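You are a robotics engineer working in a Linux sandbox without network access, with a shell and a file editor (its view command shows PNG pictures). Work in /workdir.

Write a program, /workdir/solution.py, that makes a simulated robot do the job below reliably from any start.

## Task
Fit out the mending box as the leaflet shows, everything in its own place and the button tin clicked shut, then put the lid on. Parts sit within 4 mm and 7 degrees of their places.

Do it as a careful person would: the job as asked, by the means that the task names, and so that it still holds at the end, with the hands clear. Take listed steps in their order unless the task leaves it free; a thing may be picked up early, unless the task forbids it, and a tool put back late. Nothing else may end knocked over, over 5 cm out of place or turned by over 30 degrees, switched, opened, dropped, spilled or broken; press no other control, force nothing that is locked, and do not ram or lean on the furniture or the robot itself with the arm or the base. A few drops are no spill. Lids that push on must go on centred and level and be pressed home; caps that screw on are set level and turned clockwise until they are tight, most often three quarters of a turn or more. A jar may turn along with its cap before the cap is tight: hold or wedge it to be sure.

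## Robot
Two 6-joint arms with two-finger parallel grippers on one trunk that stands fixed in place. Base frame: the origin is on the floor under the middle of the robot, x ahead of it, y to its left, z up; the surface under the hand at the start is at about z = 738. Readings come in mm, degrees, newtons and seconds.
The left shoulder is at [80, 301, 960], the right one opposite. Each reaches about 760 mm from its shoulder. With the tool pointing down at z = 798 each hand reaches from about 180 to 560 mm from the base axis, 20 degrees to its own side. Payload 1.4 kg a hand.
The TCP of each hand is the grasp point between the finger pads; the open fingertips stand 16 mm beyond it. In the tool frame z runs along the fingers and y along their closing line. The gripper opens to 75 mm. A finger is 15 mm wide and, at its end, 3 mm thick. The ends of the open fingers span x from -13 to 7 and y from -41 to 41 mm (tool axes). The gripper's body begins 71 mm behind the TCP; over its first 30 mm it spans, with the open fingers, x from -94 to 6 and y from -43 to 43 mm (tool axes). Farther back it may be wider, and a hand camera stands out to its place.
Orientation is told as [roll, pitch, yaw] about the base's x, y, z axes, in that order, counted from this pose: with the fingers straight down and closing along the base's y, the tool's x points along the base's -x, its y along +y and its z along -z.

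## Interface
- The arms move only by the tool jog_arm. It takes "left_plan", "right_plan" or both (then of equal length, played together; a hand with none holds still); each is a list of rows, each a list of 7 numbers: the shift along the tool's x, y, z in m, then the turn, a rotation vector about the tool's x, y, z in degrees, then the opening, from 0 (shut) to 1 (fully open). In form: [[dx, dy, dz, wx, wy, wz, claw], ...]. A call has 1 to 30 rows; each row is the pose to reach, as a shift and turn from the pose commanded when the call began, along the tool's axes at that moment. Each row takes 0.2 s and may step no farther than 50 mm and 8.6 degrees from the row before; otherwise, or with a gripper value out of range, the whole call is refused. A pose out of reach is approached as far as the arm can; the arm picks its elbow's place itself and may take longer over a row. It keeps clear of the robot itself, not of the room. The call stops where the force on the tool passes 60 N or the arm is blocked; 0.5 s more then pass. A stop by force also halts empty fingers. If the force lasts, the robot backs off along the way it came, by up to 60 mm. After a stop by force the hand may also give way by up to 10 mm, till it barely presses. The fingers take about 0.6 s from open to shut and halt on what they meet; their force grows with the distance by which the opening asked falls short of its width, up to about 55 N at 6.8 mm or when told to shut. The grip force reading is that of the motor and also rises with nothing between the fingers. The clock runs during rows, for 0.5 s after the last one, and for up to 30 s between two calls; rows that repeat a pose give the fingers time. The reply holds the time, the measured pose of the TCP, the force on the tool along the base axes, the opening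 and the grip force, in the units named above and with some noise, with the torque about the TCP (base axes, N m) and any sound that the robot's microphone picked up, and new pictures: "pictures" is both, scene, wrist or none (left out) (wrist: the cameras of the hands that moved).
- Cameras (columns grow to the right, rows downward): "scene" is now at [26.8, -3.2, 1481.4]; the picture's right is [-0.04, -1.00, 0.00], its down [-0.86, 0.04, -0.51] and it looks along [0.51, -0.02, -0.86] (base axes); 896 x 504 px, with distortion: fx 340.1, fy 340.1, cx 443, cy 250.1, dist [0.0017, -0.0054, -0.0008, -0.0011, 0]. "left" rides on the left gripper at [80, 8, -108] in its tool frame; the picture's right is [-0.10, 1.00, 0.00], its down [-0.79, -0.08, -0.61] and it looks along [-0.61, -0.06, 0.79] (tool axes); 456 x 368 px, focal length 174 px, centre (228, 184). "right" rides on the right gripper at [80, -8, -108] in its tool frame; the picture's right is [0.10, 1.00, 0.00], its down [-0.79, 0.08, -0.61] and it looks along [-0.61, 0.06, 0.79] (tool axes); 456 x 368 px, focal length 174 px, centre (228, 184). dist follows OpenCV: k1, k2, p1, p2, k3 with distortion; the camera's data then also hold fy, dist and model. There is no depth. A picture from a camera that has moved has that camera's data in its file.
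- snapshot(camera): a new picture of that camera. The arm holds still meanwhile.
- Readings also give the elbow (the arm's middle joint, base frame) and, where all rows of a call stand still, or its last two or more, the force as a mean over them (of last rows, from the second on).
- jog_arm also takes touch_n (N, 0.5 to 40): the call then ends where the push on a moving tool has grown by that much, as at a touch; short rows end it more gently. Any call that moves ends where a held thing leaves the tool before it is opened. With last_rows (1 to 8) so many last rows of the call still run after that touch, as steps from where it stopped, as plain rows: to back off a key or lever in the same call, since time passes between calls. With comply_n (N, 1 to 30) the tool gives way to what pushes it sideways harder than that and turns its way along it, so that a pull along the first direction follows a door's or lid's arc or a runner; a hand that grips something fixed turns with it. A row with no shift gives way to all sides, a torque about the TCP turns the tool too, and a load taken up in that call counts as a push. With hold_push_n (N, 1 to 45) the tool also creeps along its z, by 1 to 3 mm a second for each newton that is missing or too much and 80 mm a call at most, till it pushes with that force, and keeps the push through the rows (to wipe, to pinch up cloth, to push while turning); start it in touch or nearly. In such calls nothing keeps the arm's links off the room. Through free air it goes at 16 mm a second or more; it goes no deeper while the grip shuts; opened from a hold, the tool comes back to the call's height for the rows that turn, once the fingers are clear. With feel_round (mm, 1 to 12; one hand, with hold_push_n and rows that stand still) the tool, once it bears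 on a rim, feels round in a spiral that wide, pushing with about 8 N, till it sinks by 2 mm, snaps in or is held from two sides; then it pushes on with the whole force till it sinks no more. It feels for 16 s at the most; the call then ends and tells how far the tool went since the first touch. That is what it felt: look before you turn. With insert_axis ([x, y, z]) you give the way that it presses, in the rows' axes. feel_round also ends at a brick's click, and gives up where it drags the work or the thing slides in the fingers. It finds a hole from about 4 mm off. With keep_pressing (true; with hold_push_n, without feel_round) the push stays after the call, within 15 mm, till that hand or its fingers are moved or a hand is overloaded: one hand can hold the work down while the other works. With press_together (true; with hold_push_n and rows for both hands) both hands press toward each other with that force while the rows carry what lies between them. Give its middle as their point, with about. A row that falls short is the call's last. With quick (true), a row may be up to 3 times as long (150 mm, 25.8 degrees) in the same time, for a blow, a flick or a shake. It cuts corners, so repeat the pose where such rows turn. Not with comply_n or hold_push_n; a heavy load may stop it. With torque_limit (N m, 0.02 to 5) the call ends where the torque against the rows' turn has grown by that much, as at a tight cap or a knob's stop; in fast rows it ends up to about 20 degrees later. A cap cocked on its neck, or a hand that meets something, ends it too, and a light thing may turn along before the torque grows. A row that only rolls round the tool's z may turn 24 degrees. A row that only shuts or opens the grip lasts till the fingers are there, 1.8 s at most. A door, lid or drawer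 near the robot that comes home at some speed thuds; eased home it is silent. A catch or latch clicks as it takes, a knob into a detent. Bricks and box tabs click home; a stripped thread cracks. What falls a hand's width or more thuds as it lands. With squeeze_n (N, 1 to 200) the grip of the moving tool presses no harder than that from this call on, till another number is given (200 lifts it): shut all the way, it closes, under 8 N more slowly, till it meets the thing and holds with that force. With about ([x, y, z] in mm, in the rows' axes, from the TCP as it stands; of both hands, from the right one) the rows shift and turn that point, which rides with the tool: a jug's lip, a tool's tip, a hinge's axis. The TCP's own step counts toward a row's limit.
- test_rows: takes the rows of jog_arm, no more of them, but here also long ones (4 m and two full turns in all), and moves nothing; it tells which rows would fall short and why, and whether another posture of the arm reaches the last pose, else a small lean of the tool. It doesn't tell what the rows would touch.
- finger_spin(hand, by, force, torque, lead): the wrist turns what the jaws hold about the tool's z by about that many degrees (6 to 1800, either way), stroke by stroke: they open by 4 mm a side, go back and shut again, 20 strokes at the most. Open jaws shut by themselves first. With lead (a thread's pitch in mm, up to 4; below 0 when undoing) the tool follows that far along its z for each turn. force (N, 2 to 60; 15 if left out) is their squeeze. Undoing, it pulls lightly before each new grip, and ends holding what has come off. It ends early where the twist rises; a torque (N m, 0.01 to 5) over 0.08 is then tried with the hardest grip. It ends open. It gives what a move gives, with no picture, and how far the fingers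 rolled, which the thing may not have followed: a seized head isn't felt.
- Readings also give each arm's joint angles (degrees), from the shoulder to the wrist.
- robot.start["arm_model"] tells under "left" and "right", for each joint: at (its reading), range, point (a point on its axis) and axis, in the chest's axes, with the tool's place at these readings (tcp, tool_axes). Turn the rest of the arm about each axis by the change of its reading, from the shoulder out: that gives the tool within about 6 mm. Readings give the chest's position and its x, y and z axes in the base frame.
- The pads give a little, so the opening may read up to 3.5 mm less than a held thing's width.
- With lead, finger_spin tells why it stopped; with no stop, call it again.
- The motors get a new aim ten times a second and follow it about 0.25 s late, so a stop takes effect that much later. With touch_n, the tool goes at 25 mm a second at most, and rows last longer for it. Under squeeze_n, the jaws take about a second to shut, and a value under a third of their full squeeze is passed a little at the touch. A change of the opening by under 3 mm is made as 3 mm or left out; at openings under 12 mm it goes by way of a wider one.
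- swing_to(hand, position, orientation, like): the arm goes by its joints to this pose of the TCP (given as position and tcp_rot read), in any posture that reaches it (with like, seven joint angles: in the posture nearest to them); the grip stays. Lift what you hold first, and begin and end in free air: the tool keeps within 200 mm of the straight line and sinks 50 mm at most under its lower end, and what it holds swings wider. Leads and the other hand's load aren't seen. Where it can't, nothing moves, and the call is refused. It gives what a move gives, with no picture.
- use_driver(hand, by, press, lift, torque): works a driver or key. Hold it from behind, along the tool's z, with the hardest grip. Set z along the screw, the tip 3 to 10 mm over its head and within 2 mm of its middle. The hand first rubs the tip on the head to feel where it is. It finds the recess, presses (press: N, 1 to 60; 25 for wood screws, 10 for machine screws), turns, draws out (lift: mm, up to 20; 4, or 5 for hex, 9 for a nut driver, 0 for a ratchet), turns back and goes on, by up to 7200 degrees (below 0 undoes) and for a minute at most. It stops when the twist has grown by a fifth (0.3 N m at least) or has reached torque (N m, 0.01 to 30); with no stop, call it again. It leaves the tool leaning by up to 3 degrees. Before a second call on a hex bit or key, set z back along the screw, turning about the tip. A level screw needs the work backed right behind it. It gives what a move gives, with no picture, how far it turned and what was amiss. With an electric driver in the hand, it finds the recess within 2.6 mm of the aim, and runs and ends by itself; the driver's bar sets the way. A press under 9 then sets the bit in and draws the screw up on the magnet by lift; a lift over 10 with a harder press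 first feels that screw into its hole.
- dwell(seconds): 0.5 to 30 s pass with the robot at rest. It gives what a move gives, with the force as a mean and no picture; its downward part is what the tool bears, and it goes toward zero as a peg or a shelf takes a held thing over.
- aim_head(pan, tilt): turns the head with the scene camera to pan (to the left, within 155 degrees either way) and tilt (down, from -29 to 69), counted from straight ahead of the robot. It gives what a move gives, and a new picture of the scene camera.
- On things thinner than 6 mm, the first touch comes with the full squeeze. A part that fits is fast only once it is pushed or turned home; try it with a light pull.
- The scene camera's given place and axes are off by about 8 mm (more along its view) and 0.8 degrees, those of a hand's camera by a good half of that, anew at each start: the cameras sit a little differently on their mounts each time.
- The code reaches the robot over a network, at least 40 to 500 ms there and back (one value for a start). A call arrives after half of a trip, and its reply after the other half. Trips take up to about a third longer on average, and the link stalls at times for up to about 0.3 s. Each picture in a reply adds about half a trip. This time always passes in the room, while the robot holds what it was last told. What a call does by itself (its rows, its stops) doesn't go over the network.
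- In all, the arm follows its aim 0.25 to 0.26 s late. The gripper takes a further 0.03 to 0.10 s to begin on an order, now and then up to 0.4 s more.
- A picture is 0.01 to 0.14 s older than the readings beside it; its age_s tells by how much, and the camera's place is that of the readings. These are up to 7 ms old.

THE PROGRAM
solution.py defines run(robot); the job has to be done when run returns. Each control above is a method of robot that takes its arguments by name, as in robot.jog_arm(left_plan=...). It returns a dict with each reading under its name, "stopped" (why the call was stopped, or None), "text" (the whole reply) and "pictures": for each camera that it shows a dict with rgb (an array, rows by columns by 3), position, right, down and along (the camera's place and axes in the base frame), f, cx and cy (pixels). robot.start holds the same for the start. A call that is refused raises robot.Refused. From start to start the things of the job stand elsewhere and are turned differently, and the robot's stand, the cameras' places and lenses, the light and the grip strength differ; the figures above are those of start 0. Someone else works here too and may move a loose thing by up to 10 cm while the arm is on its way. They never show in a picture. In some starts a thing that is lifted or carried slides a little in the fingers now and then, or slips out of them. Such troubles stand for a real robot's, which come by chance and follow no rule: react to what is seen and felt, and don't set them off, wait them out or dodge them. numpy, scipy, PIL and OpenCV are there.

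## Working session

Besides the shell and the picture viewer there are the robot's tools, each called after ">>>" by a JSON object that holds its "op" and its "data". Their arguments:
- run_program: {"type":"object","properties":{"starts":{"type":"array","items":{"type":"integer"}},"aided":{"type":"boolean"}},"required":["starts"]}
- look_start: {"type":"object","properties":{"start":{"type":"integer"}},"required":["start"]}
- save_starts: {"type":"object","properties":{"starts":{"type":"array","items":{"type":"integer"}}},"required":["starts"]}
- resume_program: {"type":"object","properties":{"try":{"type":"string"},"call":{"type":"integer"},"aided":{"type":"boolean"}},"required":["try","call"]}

Start 0 reads:
t: 0.0
left_position: [302.0, 310.9, 994.3]
left_tcp_rot: [-0.3, 0.0, -0.3]
left_contact_force: [0.1, -0.5, 0.1]
left_torque: [0.03, -0.01, 0.01]
left_grip_width: 75.1
left_grasp_force: 0.2
left_joint angles: [-2.3, 3.1, 0.0, 98.2, 78.7, 89.7, -2.6]
left_elbow: [93.8, 300.9, 1224.2]
right_position: [270.2, -41.8, 964.8]
right_tcp_rot: [0.1, -0.2, 0.1]
right_contact_force: [-0.5, -0.2, 1.0]
right_torque: [0.0, 0.0, -0.01]
right_grip_width: 75.1
right_grasp_force: 0.0
right_joint angles: [45.5, 19.8, 0.0, 84.6, 75.4, 90.1, 45.3]
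right_elbow: [137.1, -222.2, 1208.0]
chest position: [0.1, -0.0, 960.0]
chest axes: [[1.0, -0.0001, 0.0], [0.0001, 1.0, 0.0], [0.0, 0.0, 1.0]]
head pan, tilt: [-2.5, 59.2]
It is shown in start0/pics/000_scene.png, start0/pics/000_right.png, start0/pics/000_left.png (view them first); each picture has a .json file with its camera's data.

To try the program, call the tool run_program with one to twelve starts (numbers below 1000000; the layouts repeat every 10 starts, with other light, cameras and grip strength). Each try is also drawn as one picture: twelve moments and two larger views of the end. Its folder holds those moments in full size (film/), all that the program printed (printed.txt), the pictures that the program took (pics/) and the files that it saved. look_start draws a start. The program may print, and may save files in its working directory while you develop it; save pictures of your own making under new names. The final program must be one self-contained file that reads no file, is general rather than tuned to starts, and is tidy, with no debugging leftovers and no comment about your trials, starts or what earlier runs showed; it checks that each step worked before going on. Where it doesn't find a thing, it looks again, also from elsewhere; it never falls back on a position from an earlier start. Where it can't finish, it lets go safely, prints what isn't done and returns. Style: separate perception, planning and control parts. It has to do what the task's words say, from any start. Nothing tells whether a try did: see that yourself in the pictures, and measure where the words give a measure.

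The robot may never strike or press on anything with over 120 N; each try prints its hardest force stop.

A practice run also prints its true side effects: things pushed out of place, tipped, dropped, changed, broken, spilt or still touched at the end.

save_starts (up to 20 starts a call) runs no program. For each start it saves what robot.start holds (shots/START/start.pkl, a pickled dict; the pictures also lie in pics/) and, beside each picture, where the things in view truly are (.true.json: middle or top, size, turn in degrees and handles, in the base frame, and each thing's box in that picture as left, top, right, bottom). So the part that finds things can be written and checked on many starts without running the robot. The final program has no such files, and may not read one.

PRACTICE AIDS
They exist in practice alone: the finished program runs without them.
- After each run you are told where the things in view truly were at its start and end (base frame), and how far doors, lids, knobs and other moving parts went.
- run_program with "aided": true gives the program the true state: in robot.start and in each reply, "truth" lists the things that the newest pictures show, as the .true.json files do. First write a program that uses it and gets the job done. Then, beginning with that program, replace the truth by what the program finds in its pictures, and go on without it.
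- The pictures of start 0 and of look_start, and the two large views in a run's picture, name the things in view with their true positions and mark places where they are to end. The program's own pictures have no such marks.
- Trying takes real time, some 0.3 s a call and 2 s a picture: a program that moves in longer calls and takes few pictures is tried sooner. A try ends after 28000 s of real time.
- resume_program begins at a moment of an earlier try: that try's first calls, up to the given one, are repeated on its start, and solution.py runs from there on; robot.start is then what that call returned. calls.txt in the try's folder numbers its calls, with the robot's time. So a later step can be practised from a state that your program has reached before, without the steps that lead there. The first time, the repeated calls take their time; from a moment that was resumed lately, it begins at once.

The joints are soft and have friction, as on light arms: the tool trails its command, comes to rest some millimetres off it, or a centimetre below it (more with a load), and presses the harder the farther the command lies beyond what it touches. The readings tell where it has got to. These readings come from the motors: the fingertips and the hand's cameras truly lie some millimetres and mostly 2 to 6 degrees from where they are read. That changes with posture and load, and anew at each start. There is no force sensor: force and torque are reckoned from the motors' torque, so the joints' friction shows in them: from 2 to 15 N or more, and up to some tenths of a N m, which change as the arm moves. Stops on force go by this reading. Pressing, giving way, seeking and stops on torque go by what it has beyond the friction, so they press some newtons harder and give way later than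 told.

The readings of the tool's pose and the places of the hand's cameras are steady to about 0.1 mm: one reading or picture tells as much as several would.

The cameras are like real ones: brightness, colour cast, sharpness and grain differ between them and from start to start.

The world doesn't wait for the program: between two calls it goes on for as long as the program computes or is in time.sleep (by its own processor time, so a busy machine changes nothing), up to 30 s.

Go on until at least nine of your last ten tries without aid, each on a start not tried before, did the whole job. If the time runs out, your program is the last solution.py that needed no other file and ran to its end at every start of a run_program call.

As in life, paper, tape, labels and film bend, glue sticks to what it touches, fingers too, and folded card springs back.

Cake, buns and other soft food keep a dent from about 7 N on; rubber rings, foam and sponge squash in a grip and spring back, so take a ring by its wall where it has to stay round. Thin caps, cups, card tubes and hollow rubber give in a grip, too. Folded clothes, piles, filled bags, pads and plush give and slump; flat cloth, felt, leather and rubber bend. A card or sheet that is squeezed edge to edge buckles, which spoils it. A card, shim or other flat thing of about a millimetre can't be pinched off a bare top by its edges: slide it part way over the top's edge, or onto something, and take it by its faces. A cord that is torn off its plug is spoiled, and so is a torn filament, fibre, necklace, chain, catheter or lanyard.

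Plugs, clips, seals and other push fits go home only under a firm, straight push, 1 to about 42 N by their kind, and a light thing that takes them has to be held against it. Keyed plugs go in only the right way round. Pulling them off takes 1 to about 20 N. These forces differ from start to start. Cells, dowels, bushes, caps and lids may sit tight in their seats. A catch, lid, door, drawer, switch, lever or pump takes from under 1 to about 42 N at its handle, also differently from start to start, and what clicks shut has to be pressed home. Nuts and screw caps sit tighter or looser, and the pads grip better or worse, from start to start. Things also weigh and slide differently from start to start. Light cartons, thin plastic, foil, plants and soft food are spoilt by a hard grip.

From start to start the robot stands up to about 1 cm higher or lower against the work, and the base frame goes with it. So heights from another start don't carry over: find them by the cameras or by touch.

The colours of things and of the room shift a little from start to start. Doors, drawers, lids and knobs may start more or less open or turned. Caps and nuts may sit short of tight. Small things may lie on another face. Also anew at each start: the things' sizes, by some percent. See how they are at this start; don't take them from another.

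```bash
cd /workdir && ls -laR . | head -50 && cat start0/pics/*.json && nproc && free -g && python3 -c "import cv2, scipy, numpy; print(cv2.__version__, scipy.__version__, numpy.__version__)"
```

```text
.:
total 16
drwxr-xr-x  4 agent agent 4096 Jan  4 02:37 .
drwxr-xr-x 22 root  root  4096 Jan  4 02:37 ..
drwxr-xr-x  2 agent agent 4096 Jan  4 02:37 pics
drwxr-xr-x  3 agent agent 4096 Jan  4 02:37 start0

./pics:
total 8
drwxr-xr-x 2 agent agent 4096 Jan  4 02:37 .
drwxr-xr-x 4 agent agent 4096 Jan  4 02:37 ..

./start0:
total 12
drwxr-xr-x 3 agent agent 4096 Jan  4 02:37 .
drwxr-xr-x 4 agent agent 4096 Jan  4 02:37 ..
drwxr-xr-x 2 agent agent 4096 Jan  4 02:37 pics

./start0/pics:
total 1116
drwxr-xr-x 2 agent agent   4096 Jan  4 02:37 .
drwxr-xr-x 3 agent agent   4096 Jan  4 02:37 ..
-rw-r--r-- 1 agent agent    197 Jan  1  1970 000_left.json
-rw-r--r-- 1 agent agent 242408 Jan  1  1970 000_left.png
-rw-r--r-- 1 agent agent    196 Jan  1  1970 000_right.json
-rw-r--r-- 1 agent agent 285091 Jan  1  1970 000_right.png
-rw-r--r-- 1 agent agent    275 Jan  1  1970 000_scene.json
-rw-r--r-- 1 agent agent 586902 Jan  1  1970 000_scene.png
{"position": [222.7, 319.9, 1101.7], "right": [0.1037, 0.9946, -0.004], "down": [0.7854, -0.0794, 0.6139], "along": [0.6103, -0.0669, -0.7893], "f": 174.2, "cx": 228.0, "cy": 184.0, "age_s": 0.106}{"position": [190.2, -51.3, 1072.9], "right": [-0.0985, 0.9952, 0.0008], "down": [0.7845, 0.0772, 0.6154], "along": [0.6124, 0.0612, -0.7882], "f": 174.2, "cx": 228.0, "cy": 184.0, "age_s": 0.108}{"position": [26.8, -3.2, 1481.4], "right": [-0.0433, -0.9991, 0.0], "down": [-0.8584, 0.0372, -0.5116], "along": [0.5111, -0.0222, -0.8592], "f": 340.1, "cx": 443.0, "cy": 250.1, "fy": 340.1, "dist": [0.0017, -0.0054, -0.0008, -0.0011, 0], "model": "radial",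 "age_s": 0.096}2
               total        used        free      shared  buff/cache   available
Mem:               3           0           3           0           0           3
Swap:              0           0           0
4.12.0 1.16.1 2.3.5
```

View /workdir/start0/pics/000_scene.png

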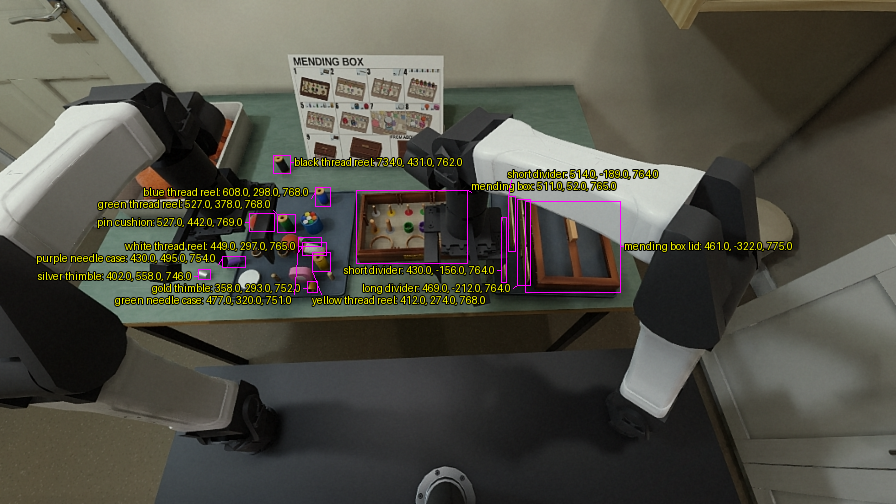

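View /workdir/start0/pics/000_right.png

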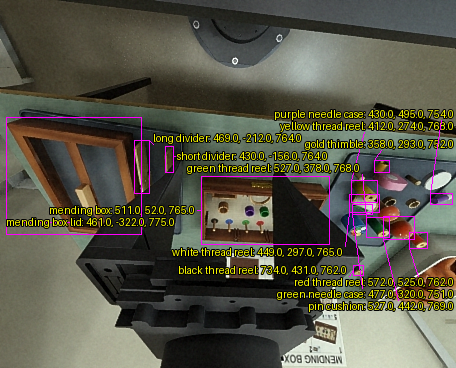

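View /workdir/start0/pics/000_left.png

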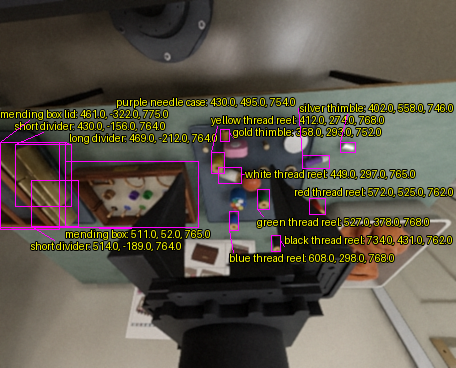

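>>> {"op": "save_starts", "data": {"starts": [0,1,2,3,4,5,6,7,8,9,10,11,12,13,14,15,16,17,18,19]}}

```text
shots/0: start.pkl, pics/000_scene.true.json, pics/000_right.true.json, pics/000_left.true.json
shots/1: start.pkl, pics/000_scene.true.json, pics/000_right.true.json, pics/000_left.true.json
shots/2: start.pkl, pics/000_scene.true.json, pics/000_right.true.json, pics/000_left.true.json
shots/3: start.pkl, pics/000_scene.true.json, pics/000_right.true.json, pics/000_left.true.json
shots/4: start.pkl, pics/000_scene.true.json, pics/000_right.true.json, pics/000_left.true.json
shots/5: start.pkl, pics/000_scene.true.json, pics/000_right.true.json, pics/000_left.true.json
shots/6: start.pkl, pics/000_scene.true.json, pics/000_right.true.json, pics/000_left.true.json
shots/7: start.pkl, pics/000_scene.true.json, pics/000_right.true.json, pics/000_left.true.json
shots/8: start.pkl, pics/000_scene.true.json, pics/000_right.true.json, pics/000_left.true.json
shots/9: start.pkl, pics/000_scene.true.json, pics/000_right.true.json, pics/000_left.true.json
shots/10: start.pkl, pics/000_scene.true.json, pics/000_right.true.json, pics/000_left.true.json
shots/11: start.pkl, pics/000_scene.true.json, pics/000_right.true.json, pics/000_left.true.json
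shots/12: start.pkl, pics/000_scene.true.json, pics/000_right.true.json, pics/000_left.true.json
shots/13: start.pkl, pics/000_scene.true.json, pics/000_right.true.json, pics/000_left.true.json
shots/14: start.pkl, pics/000_scene.true.json, pics/000_right.true.json, pics/000_left.true.json
shots/15: start.pkl, pics/000_scene.true.json, pics/000_right.true.json, pics/000_left.true.json
shots/16: start.pkl, pics/000_scene.true.json, pics/000_right.true.json, pics/000_left.true.json
shots/17: start.pkl, pics/000_scene.true.json, pics/000_right.true.json, pics/000_left.true.json
shots/18: start.pkl, pics/000_scene.true.json, pics/000_right.true.json, pics/000_left.true.json
shots/19: start.pkl, pics/000_scene.true.json, pics/000_right.true.json, pics/000_left.true.json
```

```bash
cd /workdir && ls -la shots/0 shots/0/pics && cat shots/0/pics/000_scene.true.json && python3 -c "
import pickle
d=pickle.load(open('shots/0/start.pkl','rb'))
for k,v in d.items():
    if k=='pictures':
        for c,p in v.items():
            print(c,{a:(b if a!='rgb' else b.shape) for a,b in p.items()})
    else: print(k,repr(v))
"
```

```text
shots/0:
total 2324
drwxr-xr-x  3 agent agent    4096 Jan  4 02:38 .
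drwxr-xr-x 22 agent agent    4096 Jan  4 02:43 ..
drwxr-xr-x  2 agent agent    4096 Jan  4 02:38 pics
-rw-r--r--  1 agent agent 2366397 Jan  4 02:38 start.pkl

shots/0/pics:
total 1112
drwxr-xr-x 2 agent agent   4096 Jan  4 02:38 .
drwxr-xr-x 3 agent agent   4096 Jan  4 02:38 ..
-rw-r--r-- 1 agent agent    197 Jan  1  1970 000_left.json
-rw-r--r-- 1 agent agent 228432 Jan  1  1970 000_left.png
-rw-r--r-- 1 agent agent   2750 Jan  1  1970 000_left.true.json
-rw-r--r-- 1 agent agent    196 Jan  1  1970 000_right.json
-rw-r--r-- 1 agent agent 281772 Jan  1  1970 000_right.png
-rw-r--r-- 1 agent agent   2730 Jan  1  1970 000_right.true.json
-rw-r--r-- 1 agent agent    275 Jan  1  1970 000_scene.json
-rw-r--r-- 1 agent agent 590628 Jan  1  1970 000_scene.png
-rw-r--r-- 1 agent agent   2790 Jan  1  1970 000_scene.true.json
{"time_s": 0.0, "things": [{"name": "mending box", "centre": [511.0, 52.0, 765.0], "size": [278.0, 182.0, 56.0], "yaw": -90.0, "tilt": 0, "foot_top_z": [738.0, 793.0], "box": [356, 190, 467, 263]}, {"name": "long divider", "centre": [469.0, -212.0, 764.0], "size": [257.0, 4.0, 40.0], "yaw": -4.0, "tilt": 0, "foot_top_z": [744.0, 784.0], "box": [517, 199, 530, 285]}, {"name": "short divider", "centre": [430.0, -156.0, 764.0], "size": [162.0, 4.0, 40.0], "yaw": -4.0, "tilt": 0, "foot_top_z": [744.0, 784.0], "box": [501, 217, 506, 282]}, {"name": "short divider", "centre": [514.0, -189.0, 764.0], "size": [162.0, 4.0, 40.0], "yaw": -4.0, "tilt": 0, "foot_top_z": [744.0, 784.0], "box": [508, 196, 515, 251]}, {"name": "mending box lid", "centre": [461.0, -322.0, 775.0], "size": [278.0, 182.0, 62.0], "yaw": -4.0, "tilt": 0, "foot_top_z": [744.0, 806.0], "box": [525, 201, 620, 292]}, {"name": "white thread reel", "centre": [449.0, 297.0, 765.0], "size": [25.0, 25.0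, 50.0], "yaw": -134.0, "tilt": 63, "foot_top_z": [740.0, 790.0], "box": [302, 242, 326, 255]}, {"name": "yellow thread reel", "centre": [412.0, 274.0, 768.0], "size": [25.0, 25.0, 50.0], "yaw": 169.0, "tilt": 0, "foot_top_z": [743.0, 793.0], "box": [312, 252, 330, 271]}, {"name": "red thread reel", "centre": [572.0, 525.0, 762.0], "size": [25.0, 25.0, 50.0], "yaw": -126.0, "tilt": 0, "foot_top_z": [738.0, 787.0]}, {"name": "green thread reel", "centre": [527.0, 378.0, 768.0], "size": [25.0, 25.0, 50.0], "yaw": -91.0, "tilt": 0, "foot_top_z": [743.0, 793.0], "box": [277, 214, 295, 232]}, {"name": "blue thread reel", "centre": [608.0, 298.0, 768.0], "size": [25.0, 25.0, 50.0], "yaw": -126.0, "tilt": 0, "foot_top_z": [743.0, 793.0], "box": [315, 187, 330, 206]}, {"name": "black thread reel", "centre": [734.0, 431.0, 762.0], "size": [25.0, 25.0, 50.0], "yaw": 2.0, "tilt": 0, "foot_top_z": [738.0, 787.0], "box": [273, 155, 290, 173]}, {"name": "gold thimble", "centre": [358.0, 293.0, 752.0], "size": [19.0, 18.0, 21.0], "yaw": -110.0, "tilt": 94, "foot_top_z": [740.0, 763.0], "box": [307, 281, 317, 292]}, {"name": "silver thimble", "centre": [402.0, 558.0, 746.0], "size": [19.0, 18.0, 21.0], "yaw": 138.0, "tilt": 94, "foot_top_z": [734.0, 758.0], "box": [198, 269, 210, 279]}, {"name": "green needle case", "centre": [477.0, 320.0, 751.0], "size": [15.0, 15.0, 60.0], "yaw": 155.0, "tilt": 90, "foot_top_z": [742.0, 760.0], "box": [298, 237, 321, 246]}, {"name": "purple needle case", "centre": [430.0, 495.0, 754.0], "size": [15.0, 15.0, 60.0], "yaw": -174.0, "tilt": 110, "foot_top_z": [735.0, 773.0], "box": [222, 256, 245, 267]}, {"name": "pin cushion", "centre": [527.0, 442.0, 769.0], "size": [50.0, 50.0, 52.0], "yaw": -91.0, "tilt": 0, "foot_top_z": [743.0, 795.0], "box": [249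, 213, 274, 231]}]}stopped None
text 't: 0.0\nleft_position: [302.0, 310.9, 994.3]\nleft_tcp_rot: [-0.3, 0.0, -0.3]\nleft_contact_force: [0.1, -0.5, 0.1]\nleft_torque: [0.03, -0.01, 0.01]\nleft_grip_width: 75.1\nleft_grasp_force: 0.2\nleft_joint angles: [-2.3, 3.1, 0.0, 98.2, 78.7, 89.7, -2.6]\nleft_elbow: [93.8, 300.9, 1224.2]\nright_position: [270.2, -41.8, 964.8]\nright_tcp_rot: [0.1, -0.2, 0.1]\nright_contact_force: [-0.5, -0.2, 1.0]\nright_torque: [0.0, 0.0, -0.01]\nright_grip_width: 75.1\nright_grasp_force: 0.0\nright_joint angles: [45.5, 19.8, 0.0, 84.6, 75.4, 90.1, 45.3]\nright_elbow: [137.1, -222.2, 1208.0]\nchest position: [0.1, -0.0, 960.0]\nchest axes: [[1.0, -0.0001, 0.0], [0.0001, 1.0, 0.0], [0.0, 0.0, 1.0]]\nhead pan, tilt: [-2.5, 59.2]'
t 0.0
left_position [302.0, 310.9, 994.3]
left_tcp_rot [-0.3, 0.0, -0.3]
left_contact_force [0.1, -0.5, 0.1]
left_torque [0.03, -0.01, 0.01]
left_grip_width 75.1
left_grasp_force 0.2
left_joint angles [-2.3, 3.1, 0.0, 98.2, 78.7, 89.7, -2.6]
left_elbow [93.8, 300.9, 1224.2]
right_position [270.2, -41.8, 964.8]
right_tcp_rot [0.1, -0.2, 0.1]
right_contact_force [-0.5, -0.2, 1.0]
right_torque [0.0, 0.0, -0.01]
right_grip_width 75.1
right_grasp_force 0.0
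right_joint angles [45.5, 19.8, 0.0, 84.6, 75.4, 90.1, 45.3]
right_elbow [137.1, -222.2, 1208.0]
chest position [0.1, -0.0, 960.0]
chest axes [[1.0, -0.0001, 0.0], [0.0001, 1.0, 0.0], [0.0, 0.0, 1.0]]
head pan, tilt [-2.5, 59.2]
scene {'position': array([  26.8,   -3.2, 1481.4]), 'right': array([-0.0433, -0.9991,  0.    ]), 'down': array([-0.8584,  0.0372, -0.5116]), 'along': array([ 0.5111, -0.0222, -0.8592]), 'f': 340.1, 'cx': 443.0, 'cy': 250.1, 'fy': 340.1, 'dist': array([ 0.0017, -0.0054, -0.0008, -0.0011,  0.    ]), 'model': 'radial', 'age_s': 0.096, 'rgb': (504, 896, 3)}
right {'position': array([ 190.2,  -51.3, 1072.9]), 'right': array([-9.850e-02,  9.952e-01,  8.000e-04]), 'down': array([0.7845, 0.0772, 0.6154]), 'along': array([ 0.6124,  0.0612, -0.7882]), 'f': 174.2, 'cx': 228.0, 'cy': 184.0, 'age_s': 0.108, 'rgb': (368, 456, 3)}
left {'position': array([ 222.7,  319.9, 1101.7]), 'right': array([ 0.1037,  0.9946, -0.004 ]), 'down': array([ 0.7854, -0.0794,  0.6139]), 'along': array([ 0.6103, -0.0669, -0.7893]), 'f': 174.2, 'cx': 228.0, 'cy': 184.0, 'age_s': 0.106, 'rgb': (368, 456, 3)}
arm_model {'left': {'at': [-2.27, 3.06, 0.01, 98.19, 78.72, 89.74, -2.57], 'range': [[-148.0, 173.0], [-88.0, 118.0], [0.0, 0.0], [2.0, 175.0], [-88.0, 88.0], [2.0, 178.0], [-118.0, 118.0]], 'point': [[60.0, 300.0, -40.9], [80.0, 300.8, 0.0], [80.0, 300.8, 0.0], [94.1, 301.3, 263.6], [345.9, 311.3, 274.6], [385.4, 312.9, 200.7], [345.9, 311.2, 165.3]], 'axis': [[0.0, 0.0, -1.0], [-0.0396, 0.9992, 0.0], [0.0, 0.0, 0.0], [-0.0396, 0.9992, 0.0], [-0.0396, 0.9992, 0.0], [0.9992, 0.0396, 0.0004], [-0.0005, 0.0046, 1.0]], 'slides': [False, False, False, False, False, False, False], 'tcp': [302.0, 310.8, 34.3], 'tool_axes': [[-1.0, 0.0052, -0.0006], [0.0052, 1.0, -0.0046], [0.0005, -0.0046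, -1.0]]}, 'right': {'at': [45.46, 19.85, 0.0, 84.6, 75.4, 90.08, 45.35], 'range': [[-148.0, 173.0], [-88.0, 118.0], [0.0, 0.0], [2.0, 175.0], [-88.0, 88.0], [2.0, 178.0], [-118.0, 118.0]], 'point': [[60.0, -300.0, -40.9], [74.0, -285.7, 0.0], [74.0, -285.7, 0.0], [136.9, -221.8, 248.3], [313.8, -42.1, 245.3], [341.7, -13.8, 171.4], [314.1, -41.9, 136.0]], 'axis': [[0.0, 0.0, 1.0], [-0.7127, 0.7014, 0.0], [0.0, 0.0, 0.0], [-0.7127, 0.7014, 0.0], [-0.7127, 0.7014, 0.0], [-0.7014, -0.7127, -0.0027], [0.0029, 0.0009, -1.0]], 'slides': [False, False, False, False, False, False, False], 'tcp': [270.4, -41.9, 4.9], 'tool_axes': [[-1.0, -0.002, -0.0029], [-0.002, 1.0, 0.0009], [0.0029, 0.0009, -1.0]]}}
```

View /workdir/shots/0/pics/000_scene.png

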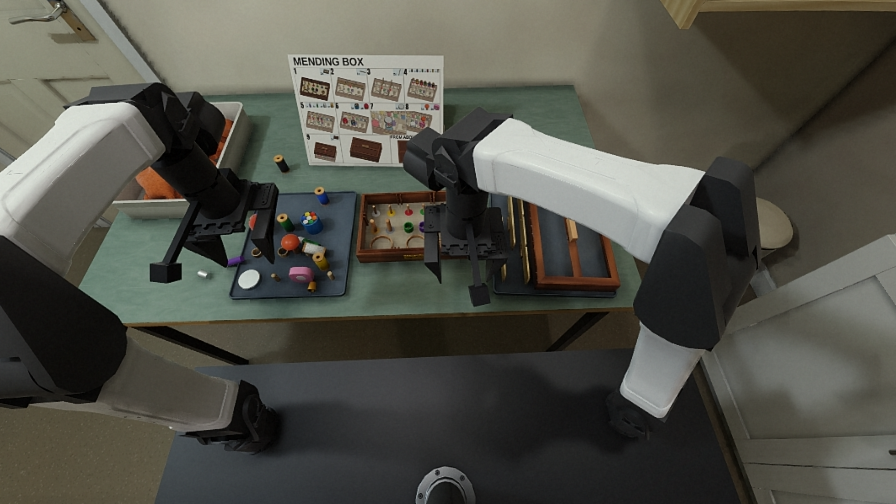

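```bash
cd /workdir && mkdir -p v && cat > crop.py <<'E'
import sys,cv2
def crop(src,dst,x0,y0,x1,y1,s):
    im=cv2.imread(src)[y0:y1,x0:x1]
    cv2.imwrite(dst,cv2.resize(im,None,fx=s,fy=s,interpolation=cv2.INTER_CUBIC))
if __name__=='__main__':
    a=sys.argv; crop(a[1],a[2],*map(int,a[3:7]),float(a[7]))
E
python3 crop.py shots/0/pics/000_scene.png v/a.png 270 40 470 180 7
python3 crop.py shots/0/pics/000_scene.png v/b.png 180 140 440 320 6
python3 - <<'E'
import json,cv2,numpy as np
for s in range(20):
    print('---',s)
    seen={}
    for c in ['scene','left','right']:
        for t in json.load(open(f'shots/{s}/pics/000_{c}.true.json'))['things']:
            seen[(t['name'],tuple(t['centre']))]=t
    if s<12:
      for t in seen.values(): print(t['name'],t['centre'],t['size'],t['yaw'],t['tilt'],t['foot_top_z'],{k:v for k,v in t.items() if k not in('name','centre','size','yaw','tilt','foot_top_z','box')})
ims=[cv2.imread(f'shots/{s}/pics/000_scene.png')[20:350,80:816] for s in range(10)]
cv2.imwrite('v/all.png',np.vstack([np.hstack(ims[i:i+2]) for i in range(0,10,2)]))
E
```

```text
--- 0
mending box [511.0, 52.0, 765.0] [278.0, 182.0, 56.0] -90.0 0 [738.0, 793.0] {}
long divider [469.0, -212.0, 764.0] [257.0, 4.0, 40.0] -4.0 0 [744.0, 784.0] {}
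short divider [430.0, -156.0, 764.0] [162.0, 4.0, 40.0] -4.0 0 [744.0, 784.0] {}
short divider [514.0, -189.0, 764.0] [162.0, 4.0, 40.0] -4.0 0 [744.0, 784.0] {}
mending box lid [461.0, -322.0, 775.0] [278.0, 182.0, 62.0] -4.0 0 [744.0, 806.0] {}
white thread reel [449.0, 297.0, 765.0] [25.0, 25.0, 50.0] -134.0 63 [740.0, 790.0] {}
yellow thread reel [412.0, 274.0, 768.0] [25.0, 25.0, 50.0] 169.0 0 [743.0, 793.0] {}
red thread reel [572.0, 525.0, 762.0] [25.0, 25.0, 50.0] -126.0 0 [738.0, 787.0] {}
green thread reel [527.0, 378.0, 768.0] [25.0, 25.0, 50.0] -91.0 0 [743.0, 793.0] {}
blue thread reel [608.0, 298.0, 768.0] [25.0, 25.0, 50.0] -126.0 0 [743.0, 793.0] {}
black thread reel [734.0, 431.0, 762.0] [25.0, 25.0, 50.0] 2.0 0 [738.0, 787.0] {}
gold thimble [358.0, 293.0, 752.0] [19.0, 18.0, 21.0] -110.0 94 [740.0, 763.0] {}
silver thimble [402.0, 558.0, 746.0] [19.0, 18.0, 21.0] 138.0 94 [734.0, 758.0] {}
green needle case [477.0, 320.0, 751.0] [15.0, 15.0, 60.0] 155.0 90 [742.0, 760.0] {}
purple needle case [430.0, 495.0, 754.0] [15.0, 15.0, 60.0] -174.0 110 [735.0, 773.0] {}
pin cushion [527.0, 442.0, 769.0] [50.0, 50.0, 52.0] -91.0 0 [743.0, 795.0] {}
--- 1
mending box [530.0, 41.0, 764.0] [289.0, 189.0, 58.0] -98.0 0 [735.0, 792.0] {}
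long divider [496.0, -216.0, 761.0] [268.0, 4.0, 42.0] -7.0 0 [740.0, 782.0] {}
short divider [459.0, -159.0, 761.0] [169.0, 4.0, 42.0] -7.0 0 [740.0, 782.0] {}
short divider [541.0, -195.0, 761.0] [169.0, 4.0, 42.0] -7.0 0 [740.0, 782.0] {}
mending box lid [483.0, -317.0, 773.0] [289.0, 189.0, 65.0] -7.0 0 [740.0, 805.0] {}
white thread reel [586.0, 244.0, 767.0] [26.0, 26.0, 52.0] -43.0 0 [741.0, 792.0] {}
yellow thread reel [511.0, 259.0, 767.0] [26.0, 26.0, 52.0] -13.0 0 [741.0, 792.0] {}
red thread reel [652.0, 427.0, 767.0] [26.0, 26.0, 52.0] -59.0 0 [741.0, 792.0] {}
green thread reel [569.0, 389.0, 767.0] [26.0, 26.0, 52.0] -97.0 0 [741.0, 792.0] {}
blue thread reel [628.0, 247.0, 767.0] [26.0, 26.0, 52.0] -97.0 0 [741.0, 792.0] {}
black thread reel [807.0, 378.0, 761.0] [26.0, 26.0, 52.0] 119.0 0 [735.0, 786.0] {}
gold thimble [372.0, 260.0, 752.0] [20.0, 19.0, 22.0] -169.0 0 [741.0, 763.0] {}
silver thimble [448.0, 436.0, 749.0] [20.0, 19.0, 22.0] -141.0 94 [735.0, 763.0] {}
green needle case [508.0, 320.0, 772.0] [16.0, 16.0, 63.0] -81.0 0 [741.0, 803.0] {}
purple needle case [501.0, 464.0, 772.0] [16.0, 16.0, 63.0] -97.0 0 [741.0, 803.0] {}
pin cushion [577.0, 455.0, 768.0] [52.0, 52.0, 54.0] -97.0 0 [741.0, 795.0] {}
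--- 2
mending box [531.0, 27.0, 767.0] [270.0, 177.0, 54.0] -94.0 0 [740.0, 794.0] {}
long divider [498.0, -239.0, 765.0] [250.0, 4.0, 39.0] 0.0 0 [746.0, 785.0] {}
short divider [449.0, -188.0, 765.0] [157.0, 4.0, 39.0] 0.0 0 [746.0, 785.0] {}
short divider [546.0, -213.0, 765.0] [157.0, 4.0, 39.0] 0.0 0 [746.0, 785.0] {}
mending box lid [498.0, -347.0, 776.0] [270.0, 177.0, 60.0] 0.0 0 [746.0, 806.0] {}
white thread reel [586.0, 303.0, 757.0] [24.0, 24.0, 48.0] -11.0 90 [742.0, 772.0] {}
yellow thread reel [389.0, 242.0, 770.0] [24.0, 24.0, 48.0] -129.0 0 [745.0, 794.0] {}
red thread reel [764.0, 350.0, 764.0] [24.0, 24.0, 48.0] -32.0 0 [740.0, 788.0] {}
green thread reel [541.0, 368.0, 770.0] [24.0, 24.0, 48.0] -14.0 0 [745.0, 794.0] {}
blue thread reel [682.0, -19.0, 764.0] [24.0, 24.0, 48.0] -172.0 0 [740.0, 788.0] {}
black thread reel [735.0, 399.0, 764.0] [24.0, 24.0, 48.0] 99.0 0 [740.0, 788.0] {}
gold thimble [319.0, 294.0, 748.0] [18.0, 17.0, 21.0] 61.0 92 [736.0, 759.0] {}
silver thimble [401.0, 384.0, 753.0] [18.0, 17.0, 21.0] -50.0 94 [740.0, 766.0] {}
green needle case [585.0, 363.0, 775.0] [15.0, 15.0, 59.0] -43.0 0 [745.0, 804.0] {}
purple needle case [485.0, 436.0, 775.0] [15.0, 15.0, 59.0] -91.0 0 [745.0, 804.0] {}
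pin cushion [555.0, 434.0, 771.0] [49.0, 49.0, 51.0] -91.0 0 [745.0, 796.0] {}
--- 3
mending box [407.0, 14.0, 772.0] [293.0, 192.0, 59.0] -109.0 0 [743.0, 802.0] {}
long divider [347.0, -236.0, 770.0] [272.0, 4.0, 42.0] -16.0 0 [749.0, 791.0] {}
short divider [319.0, -171.0, 770.0] [171.0, 4.0, 42.0] -16.0 0 [749.0, 791.0] {}
short divider [398.0, -222.0, 770.0] [171.0, 4.0, 42.0] -16.0 0 [749.0, 791.0] {}
mending box lid [315.0, -347.0, 781.0] [293.0, 192.0, 66.0] -16.0 0 [749.0, 814.0] {}
white thread reel [489.0, 215.0, 775.0] [26.0, 26.0, 53.0] -105.0 0 [749.0, 802.0] {}
yellow thread reel [439.0, 221.0, 775.0] [26.0, 26.0, 53.0] -150.0 0 [749.0, 802.0] {}
red thread reel [688.0, 293.0, 769.0] [26.0, 26.0, 53.0] 36.0 0 [743.0, 795.0] {}
green thread reel [524.0, 346.0, 775.0] [26.0, 26.0, 53.0] -105.0 0 [749.0, 802.0] {}
blue thread reel [591.0, 238.0, 775.0] [26.0, 26.0, 53.0] 166.0 0 [749.0, 802.0] {}
black thread reel [788.0, 337.0, 769.0] [26.0, 26.0, 53.0] 4.0 0 [743.0, 795.0] {}
gold thimble [382.0, 233.0, 758.0] [20.0, 19.0, 22.0] 164.0 93 [748.0, 768.0] {}
silver thimble [428.0, 469.0, 760.0] [20.0, 19.0, 22.0] 7.0 0 [749.0, 771.0] {}
green needle case [427.0, 325.0, 781.0] [16.0, 16.0, 64.0] 15.0 0 [749.0, 813.0] {}
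purple needle case [490.0, 456.0, 781.0] [16.0, 16.0, 64.0] -76.0 0 [749.0, 813.0] {}
pin cushion [541.0, 411.0, 776.0] [53.0, 53.0, 55.0] -105.0 0 [749.0, 804.0] {}
--- 4
mending box [389.0, 184.0, 779.0] [304.0, 199.0, 61.0] -80.0 0 [749.0, 809.0] {}
long divider [406.0, -73.0, 776.0] [282.0, 4.0, 44.0] 11.0 0 [754.0, 798.0] {}
short divider [348.0, -22.0, 776.0] [177.0, 4.0, 44.0] 13.0 0 [754.0, 798.0] {}
short divider [419.0, -39.0, 776.0] [177.0, 4.0, 44.0] 11.0 0 [754.0, 798.0] {}
mending box lid [425.0, -197.0, 795.0] [304.0, 199.0, 68.0] 11.0 0 [761.0, 829.0] {}
white thread reel [364.0, 389.0, 782.0] [27.0, 27.0, 54.0] -80.0 0 [755.0, 809.0] {}
yellow thread reel [254.0, 384.0, 782.0] [27.0, 27.0, 54.0] 66.0 0 [755.0, 809.0] {}
red thread reel [387.0, 684.0, 776.0] [27.0, 27.0, 54.0] 64.0 0 [749.0, 803.0] {}
green thread reel [339.0, 527.0, 782.0] [27.0, 27.0, 54.0] -80.0 0 [755.0, 809.0] {}
blue thread reel [500.0, 467.0, 776.0] [27.0, 27.0, 54.0] -9.0 0 [749.0, 803.0] {}
black thread reel [485.0, 691.0, 776.0] [27.0, 27.0, 54.0] 16.0 0 [749.0, 803.0] {}
gold thimble [189.0, 343.0, 764.0] [21.0, 20.0, 23.0] -77.0 94 [752.0, 776.0] {}
silver thimble [150.0, 527.0, 767.0] [21.0, 20.0, 23.0] 135.0 0 [755.0, 778.0] {}
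green needle case [278.0, 466.0, 788.0] [17.0, 17.0, 66.0] -125.0 0 [755.0, 821.0] {}
purple needle case [248.0, 582.0, 788.0] [17.0, 17.0, 66.0] -80.0 0 [755.0, 821.0] {}
pin cushion [326.0, 596.0, 783.0] [55.0, 55.0, 57.0] -80.0 0 [755.0, 812.0] {}
--- 5
mending box [478.0, -118.0, 773.0] [298.0, 195.0, 60.0] -102.0 0 [743.0, 803.0] {}
long divider [380.0, -354.0, 771.0] [277.0, 4.0, 43.0] -14.0 0 [749.0, 792.0] {}
short divider [351.0, -292.0, 771.0] [174.0, 4.0, 43.0] -14.0 0 [749.0, 792.0] {}
short divider [427.0, -338.0, 771.0] [174.0, 4.0, 43.0] -14.0 0 [749.0, 792.0] {}
mending box lid [355.0, -458.0, 783.0] [298.0, 195.0, 67.0] -14.0 0 [749.0, 816.0] {}
white thread reel [532.0, 83.0, 776.0] [27.0, 27.0, 53.0] -102.0 0 [749.0, 803.0] {}
yellow thread reel [456.0, 127.0, 776.0] [27.0, 27.0, 53.0] 60.0 0 [749.0, 803.0] {}
red thread reel [604.0, 205.0, 776.0] [27.0, 27.0, 53.0] 143.0 0 [749.0, 803.0] {}
green thread reel [560.0, 218.0, 776.0] [27.0, 27.0, 53.0] -102.0 0 [749.0, 803.0] {}
blue thread reel [632.0, 49.0, 776.0] [27.0, 27.0, 53.0] 6.0 0 [749.0, 803.0] {}
black thread reel [801.0, 194.0, 770.0] [27.0, 27.0, 53.0] 161.0 0 [743.0, 797.0] {}
gold thimble [384.0, 296.0, 758.0] [20.0, 19.0, 23.0] -66.0 94 [746.0, 770.0] {}
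silver thimble [392.0, 90.0, 761.0] [20.0, 19.0, 23.0] -119.0 0 [749.0, 772.0] {}
green needle case [469.0, 167.0, 782.0] [16.0, 16.0, 65.0] -102.0 0 [749.0, 814.0] {}
purple needle case [494.0, 333.0, 782.0] [16.0, 16.0, 65.0] -163.0 0 [749.0, 814.0] {}
pin cushion [574.0, 286.0, 777.0] [54.0, 54.0, 56.0] -102.0 0 [749.0, 805.0] {}
--- 6
mending box [448.0, 4.0, 775.0] [277.0, 181.0, 55.0] 172.0 0 [747.0, 803.0] {}
long divider [404.0, -254.0, 774.0] [257.0, 4.0, 40.0] -12.0 0 [754.0, 794.0] {}
short divider [369.0, -188.0, 774.0] [161.0, 4.0, 40.0] -12.0 0 [754.0, 794.0] {}
short divider [457.0, -237.0, 774.0] [161.0, 4.0, 40.0] -12.0 0 [754.0, 794.0] {}
mending box lid [379.0, -371.0, 785.0] [277.0, 181.0, 62.0] -12.0 0 [754.0, 816.0] {}
white thread reel [500.0, 180.0, 778.0] [25.0, 25.0, 50.0] -102.0 0 [753.0, 803.0] {}
yellow thread reel [455.0, 207.0, 778.0] [25.0, 25.0, 50.0] 4.0 0 [753.0, 803.0] {}
red thread reel [797.0, 226.0, 772.0] [25.0, 25.0, 50.0] 163.0 0 [747.0, 797.0] {}
green thread reel [527.0, 305.0, 778.0] [25.0, 25.0, 50.0] -102.0 0 [753.0, 803.0] {}
blue thread reel [578.0, 211.0, 778.0] [25.0, 25.0, 50.0] -136.0 0 [753.0, 803.0] {}
black thread reel [726.0, 417.0, 772.0] [25.0, 25.0, 50.0] -145.0 0 [747.0, 797.0] {}
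gold thimble [403.0, 361.0, 764.0] [19.0, 18.0, 21.0] 176.0 0 [753.0, 774.0] {}
silver thimble [395.0, 414.0, 776.0] [19.0, 18.0, 21.0] -64.0 0 [765.0, 786.0] {}
green needle case [443.0, 257.0, 783.0] [15.0, 15.0, 60.0] -102.0 0 [753.0, 813.0] {}
purple needle case [469.0, 382.0, 783.0] [15.0, 15.0, 60.0] -102.0 0 [753.0, 813.0] {}
pin cushion [540.0, 367.0, 779.0] [50.0, 50.0, 52.0] -102.0 0 [753.0, 805.0] {}
--- 7
mending box [518.0, 61.0, 772.0] [275.0, 180.0, 55.0] -104.0 0 [744.0, 799.0] {}
long divider [405.0, -203.0, 770.0] [255.0, 4.0, 40.0] -14.0 0 [750.0, 790.0] {}
short divider [372.0, -136.0, 770.0] [160.0, 4.0, 40.0] -14.0 0 [750.0, 790.0] {}
short divider [459.0, -187.0, 770.0] [160.0, 4.0, 40.0] -14.0 0 [750.0, 790.0] {}
mending box lid [376.0, -320.0, 781.0] [275.0, 180.0, 62.0] -14.0 0 [750.0, 812.0] {}
white thread reel [550.0, 248.0, 775.0] [25.0, 25.0, 49.0] -103.0 0 [750.0, 799.0] {}
yellow thread reel [419.0, 261.0, 775.0] [25.0, 25.0, 49.0] -87.0 0 [750.0, 799.0] {}
red thread reel [799.0, 323.0, 769.0] [25.0, 25.0, 49.0] -134.0 0 [744.0, 794.0] {}
green thread reel [577.0, 371.0, 775.0] [25.0, 25.0, 49.0] -102.0 0 [750.0, 799.0] {}
blue thread reel [692.0, 248.0, 769.0] [25.0, 25.0, 49.0] 177.0 0 [744.0, 794.0] {}
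black thread reel [616.0, 381.0, 762.0] [25.0, 25.0, 49.0] -112.0 90 [744.0, 779.0] {}
gold thimble [357.0, 217.0, 755.0] [19.0, 18.0, 21.0] 145.0 180 [744.0, 765.0] {}
silver thimble [491.0, 446.0, 758.0] [19.0, 18.0, 21.0] -112.0 93 [749.0, 768.0] {}
green needle case [461.0, 324.0, 780.0] [15.0, 15.0, 60.0] 27.0 0 [750.0, 810.0] {}
purple needle case [534.0, 330.0, 780.0] [15.0, 15.0, 60.0] 1.0 0 [750.0, 810.0] {}
pin cushion [592.0, 433.0, 776.0] [50.0, 50.0, 52.0] -103.0 0 [750.0, 802.0] {}
--- 8
mending box [425.0, 60.0, 774.0] [276.0, 181.0, 55.0] -100.0 0 [746.0, 801.0] {}
long divider [354.0, -180.0, 772.0] [256.0, 4.0, 40.0] -14.0 0 [752.0, 792.0] {}
short divider [325.0, -114.0, 772.0] [161.0, 4.0, 40.0] -14.0 0 [752.0, 792.0] {}
short divider [403.0, -163.0, 772.0] [161.0, 4.0, 40.0] -14.0 0 [752.0, 792.0] {}
mending box lid [324.0, -295.0, 783.0] [276.0, 181.0, 62.0] -14.0 0 [752.0, 814.0] {}
white thread reel [490.0, 243.0, 776.0] [25.0, 25.0, 49.0] -102.0 0 [752.0, 801.0] {}
yellow thread reel [377.0, 264.0, 776.0] [25.0, 25.0, 49.0] 78.0 0 [752.0, 801.0] {}
red thread reel [776.0, 454.0, 771.0] [25.0, 25.0, 49.0] -166.0 0 [746.0, 795.0] {}
green thread reel [517.0, 368.0, 776.0] [25.0, 25.0, 49.0] -102.0 0 [752.0, 801.0] {}
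blue thread reel [652.0, 258.0, 771.0] [25.0, 25.0, 49.0] 54.0 0 [746.0, 795.0] {}
black thread reel [721.0, 349.0, 771.0] [25.0, 25.0, 49.0] 147.0 0 [746.0, 795.0] {}
gold thimble [435.0, 273.0, 762.0] [19.0, 18.0, 21.0] -115.0 0 [752.0, 773.0] {}
silver thimble [412.0, 519.0, 757.0] [19.0, 18.0, 21.0] -178.0 180 [746.0, 767.0] {}
green needle case [406.0, 321.0, 782.0] [15.0, 15.0, 60.0] -176.0 0 [752.0, 812.0] {}
purple needle case [459.0, 445.0, 782.0] [15.0, 15.0, 60.0] -102.0 0 [752.0, 812.0] {}
pin cushion [530.0, 430.0, 778.0] [50.0, 50.0, 52.0] -102.0 0 [752.0, 804.0] {}
--- 9
mending box [539.0, 122.0, 770.0] [308.0, 202.0, 62.0] 11.0 0 [739.0, 801.0] {}
long divider [570.0, -145.0, 768.0] [286.0, 4.0, 45.0] 11.0 0 [745.0, 790.0] {}
short divider [512.0, -100.0, 768.0] [180.0, 4.0, 45.0] 11.0 0 [745.0, 790.0] {}
short divider [612.0, -109.0, 768.0] [180.0, 4.0, 45.0] 11.0 0 [745.0, 790.0] {}
mending box lid [591.0, -252.0, 780.0] [308.0, 202.0, 69.0] 11.0 0 [745.0, 814.0] {}
white thread reel [452.0, 326.0, 773.0] [28.0, 28.0, 55.0] -157.0 0 [746.0, 801.0] {}
yellow thread reel [372.0, 382.0, 773.0] [28.0, 28.0, 55.0] -37.0 0 [746.0, 801.0] {}
red thread reel [720.0, 567.0, 767.0] [28.0, 28.0, 55.0] 147.0 0 [739.0, 794.0] {}
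green thread reel [530.0, 451.0, 773.0] [28.0, 28.0, 55.0] -93.0 0 [746.0, 801.0] {}
blue thread reel [577.0, 318.0, 773.0] [28.0, 28.0, 55.0] -59.0 0 [746.0, 801.0] {}
black thread reel [538.0, 590.0, 767.0] [28.0, 28.0, 55.0] 102.0 0 [739.0, 794.0] {}
gold thimble [335.0, 303.0, 755.0] [21.0, 20.0, 24.0] 87.0 94 [740.0, 770.0] {}
silver thimble [399.0, 561.0, 757.0] [21.0, 20.0, 24.0] 114.0 0 [746.0, 769.0] {}
green needle case [429.0, 370.0, 779.0] [17.0, 17.0, 67.0] 169.0 0 [746.0, 812.0] {}
purple needle case [475.0, 522.0, 779.0] [17.0, 17.0, 67.0] 121.0 0 [746.0, 812.0] {}
pin cushion [534.0, 522.0, 775.0] [56.0, 56.0, 58.0] -93.0 0 [746.0, 803.0] {}
--- 10
mending box [511.0, 52.0, 765.0] [278.0, 182.0, 56.0] -90.0 0 [738.0, 793.0] {}
long divider [469.0, -212.0, 764.0] [257.0, 4.0, 40.0] -4.0 0 [744.0, 784.0] {}
short divider [430.0, -156.0, 764.0] [162.0, 4.0, 40.0] -4.0 0 [744.0, 784.0] {}
short divider [514.0, -189.0, 764.0] [162.0, 4.0, 40.0] -4.0 0 [744.0, 784.0] {}
mending box lid [461.0, -322.0, 775.0] [278.0, 182.0, 62.0] -4.0 0 [744.0, 806.0] {}
white thread reel [443.0, 274.0, 768.0] [25.0, 25.0, 50.0] -99.0 0 [743.0, 793.0] {}
yellow thread reel [412.0, 274.0, 768.0] [25.0, 25.0, 50.0] 169.0 0 [743.0, 793.0] {}
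red thread reel [572.0, 525.0, 762.0] [25.0, 25.0, 50.0] -126.0 0 [738.0, 787.0] {}
green thread reel [527.0, 378.0, 768.0] [25.0, 25.0, 50.0] -91.0 0 [743.0, 793.0] {}
blue thread reel [608.0, 298.0, 768.0] [25.0, 25.0, 50.0] -126.0 0 [743.0, 793.0] {}
black thread reel [734.0, 431.0, 762.0] [25.0, 25.0, 50.0] 2.0 0 [738.0, 787.0] {}
gold thimble [357.0, 294.0, 752.0] [19.0, 18.0, 21.0] -99.0 93 [739.0, 764.0] {}
silver thimble [390.0, 505.0, 746.0] [19.0, 18.0, 21.0] 19.0 94 [734.0, 758.0] {}
green needle case [465.0, 287.0, 773.0] [15.0, 15.0, 60.0] 120.0 0 [743.0, 804.0] {}
purple needle case [430.0, 497.0, 754.0] [15.0, 15.0, 60.0] -175.0 109 [735.0, 772.0] {}
pin cushion [527.0, 442.0, 769.0] [50.0, 50.0, 52.0] -91.0 0 [743.0, 795.0] {}
--- 11
mending box [530.0, 41.0, 764.0] [289.0, 189.0, 58.0] -98.0 0 [735.0, 792.0] {}
long divider [495.0, -216.0, 761.0] [268.0, 4.0, 42.0] -7.0 0 [740.0, 782.0] {}
short divider [459.0, -159.0, 761.0] [169.0, 4.0, 42.0] -7.0 0 [740.0, 782.0] {}
short divider [541.0, -195.0, 761.0] [169.0, 4.0, 42.0] -7.0 0 [740.0, 782.0] {}
mending box lid [483.0, -317.0, 773.0] [289.0, 189.0, 65.0] -7.0 0 [740.0, 805.0] {}
white thread reel [586.0, 244.0, 767.0] [26.0, 26.0, 52.0] -43.0 0 [741.0, 792.0] {}
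yellow thread reel [511.0, 259.0, 767.0] [26.0, 26.0, 52.0] -13.0 0 [741.0, 792.0] {}
red thread reel [652.0, 427.0, 767.0] [26.0, 26.0, 52.0] -59.0 0 [741.0, 792.0] {}
green thread reel [569.0, 389.0, 767.0] [26.0, 26.0, 52.0] -97.0 0 [741.0, 792.0] {}
blue thread reel [628.0, 247.0, 767.0] [26.0, 26.0, 52.0] -97.0 0 [741.0, 792.0] {}
black thread reel [807.0, 378.0, 761.0] [26.0, 26.0, 52.0] 119.0 0 [735.0, 786.0] {}
gold thimble [372.0, 260.0, 752.0] [20.0, 19.0, 22.0] -169.0 0 [741.0, 763.0] {}
silver thimble [448.0, 436.0, 749.0] [20.0, 19.0, 22.0] -141.0 93 [735.0, 763.0] {}
green needle case [508.0, 320.0, 772.0] [16.0, 16.0, 63.0] -81.0 0 [741.0, 803.0] {}
purple needle case [501.0, 464.0, 772.0] [16.0, 16.0, 63.0] -97.0 0 [741.0, 803.0] {}
pin cushion [577.0, 455.0, 768.0] [52.0, 52.0, 54.0] -97.0 0 [741.0, 795.0] {}
--- 12
--- 13
--- 14
--- 15
--- 16
--- 17
--- 18
--- 19
```

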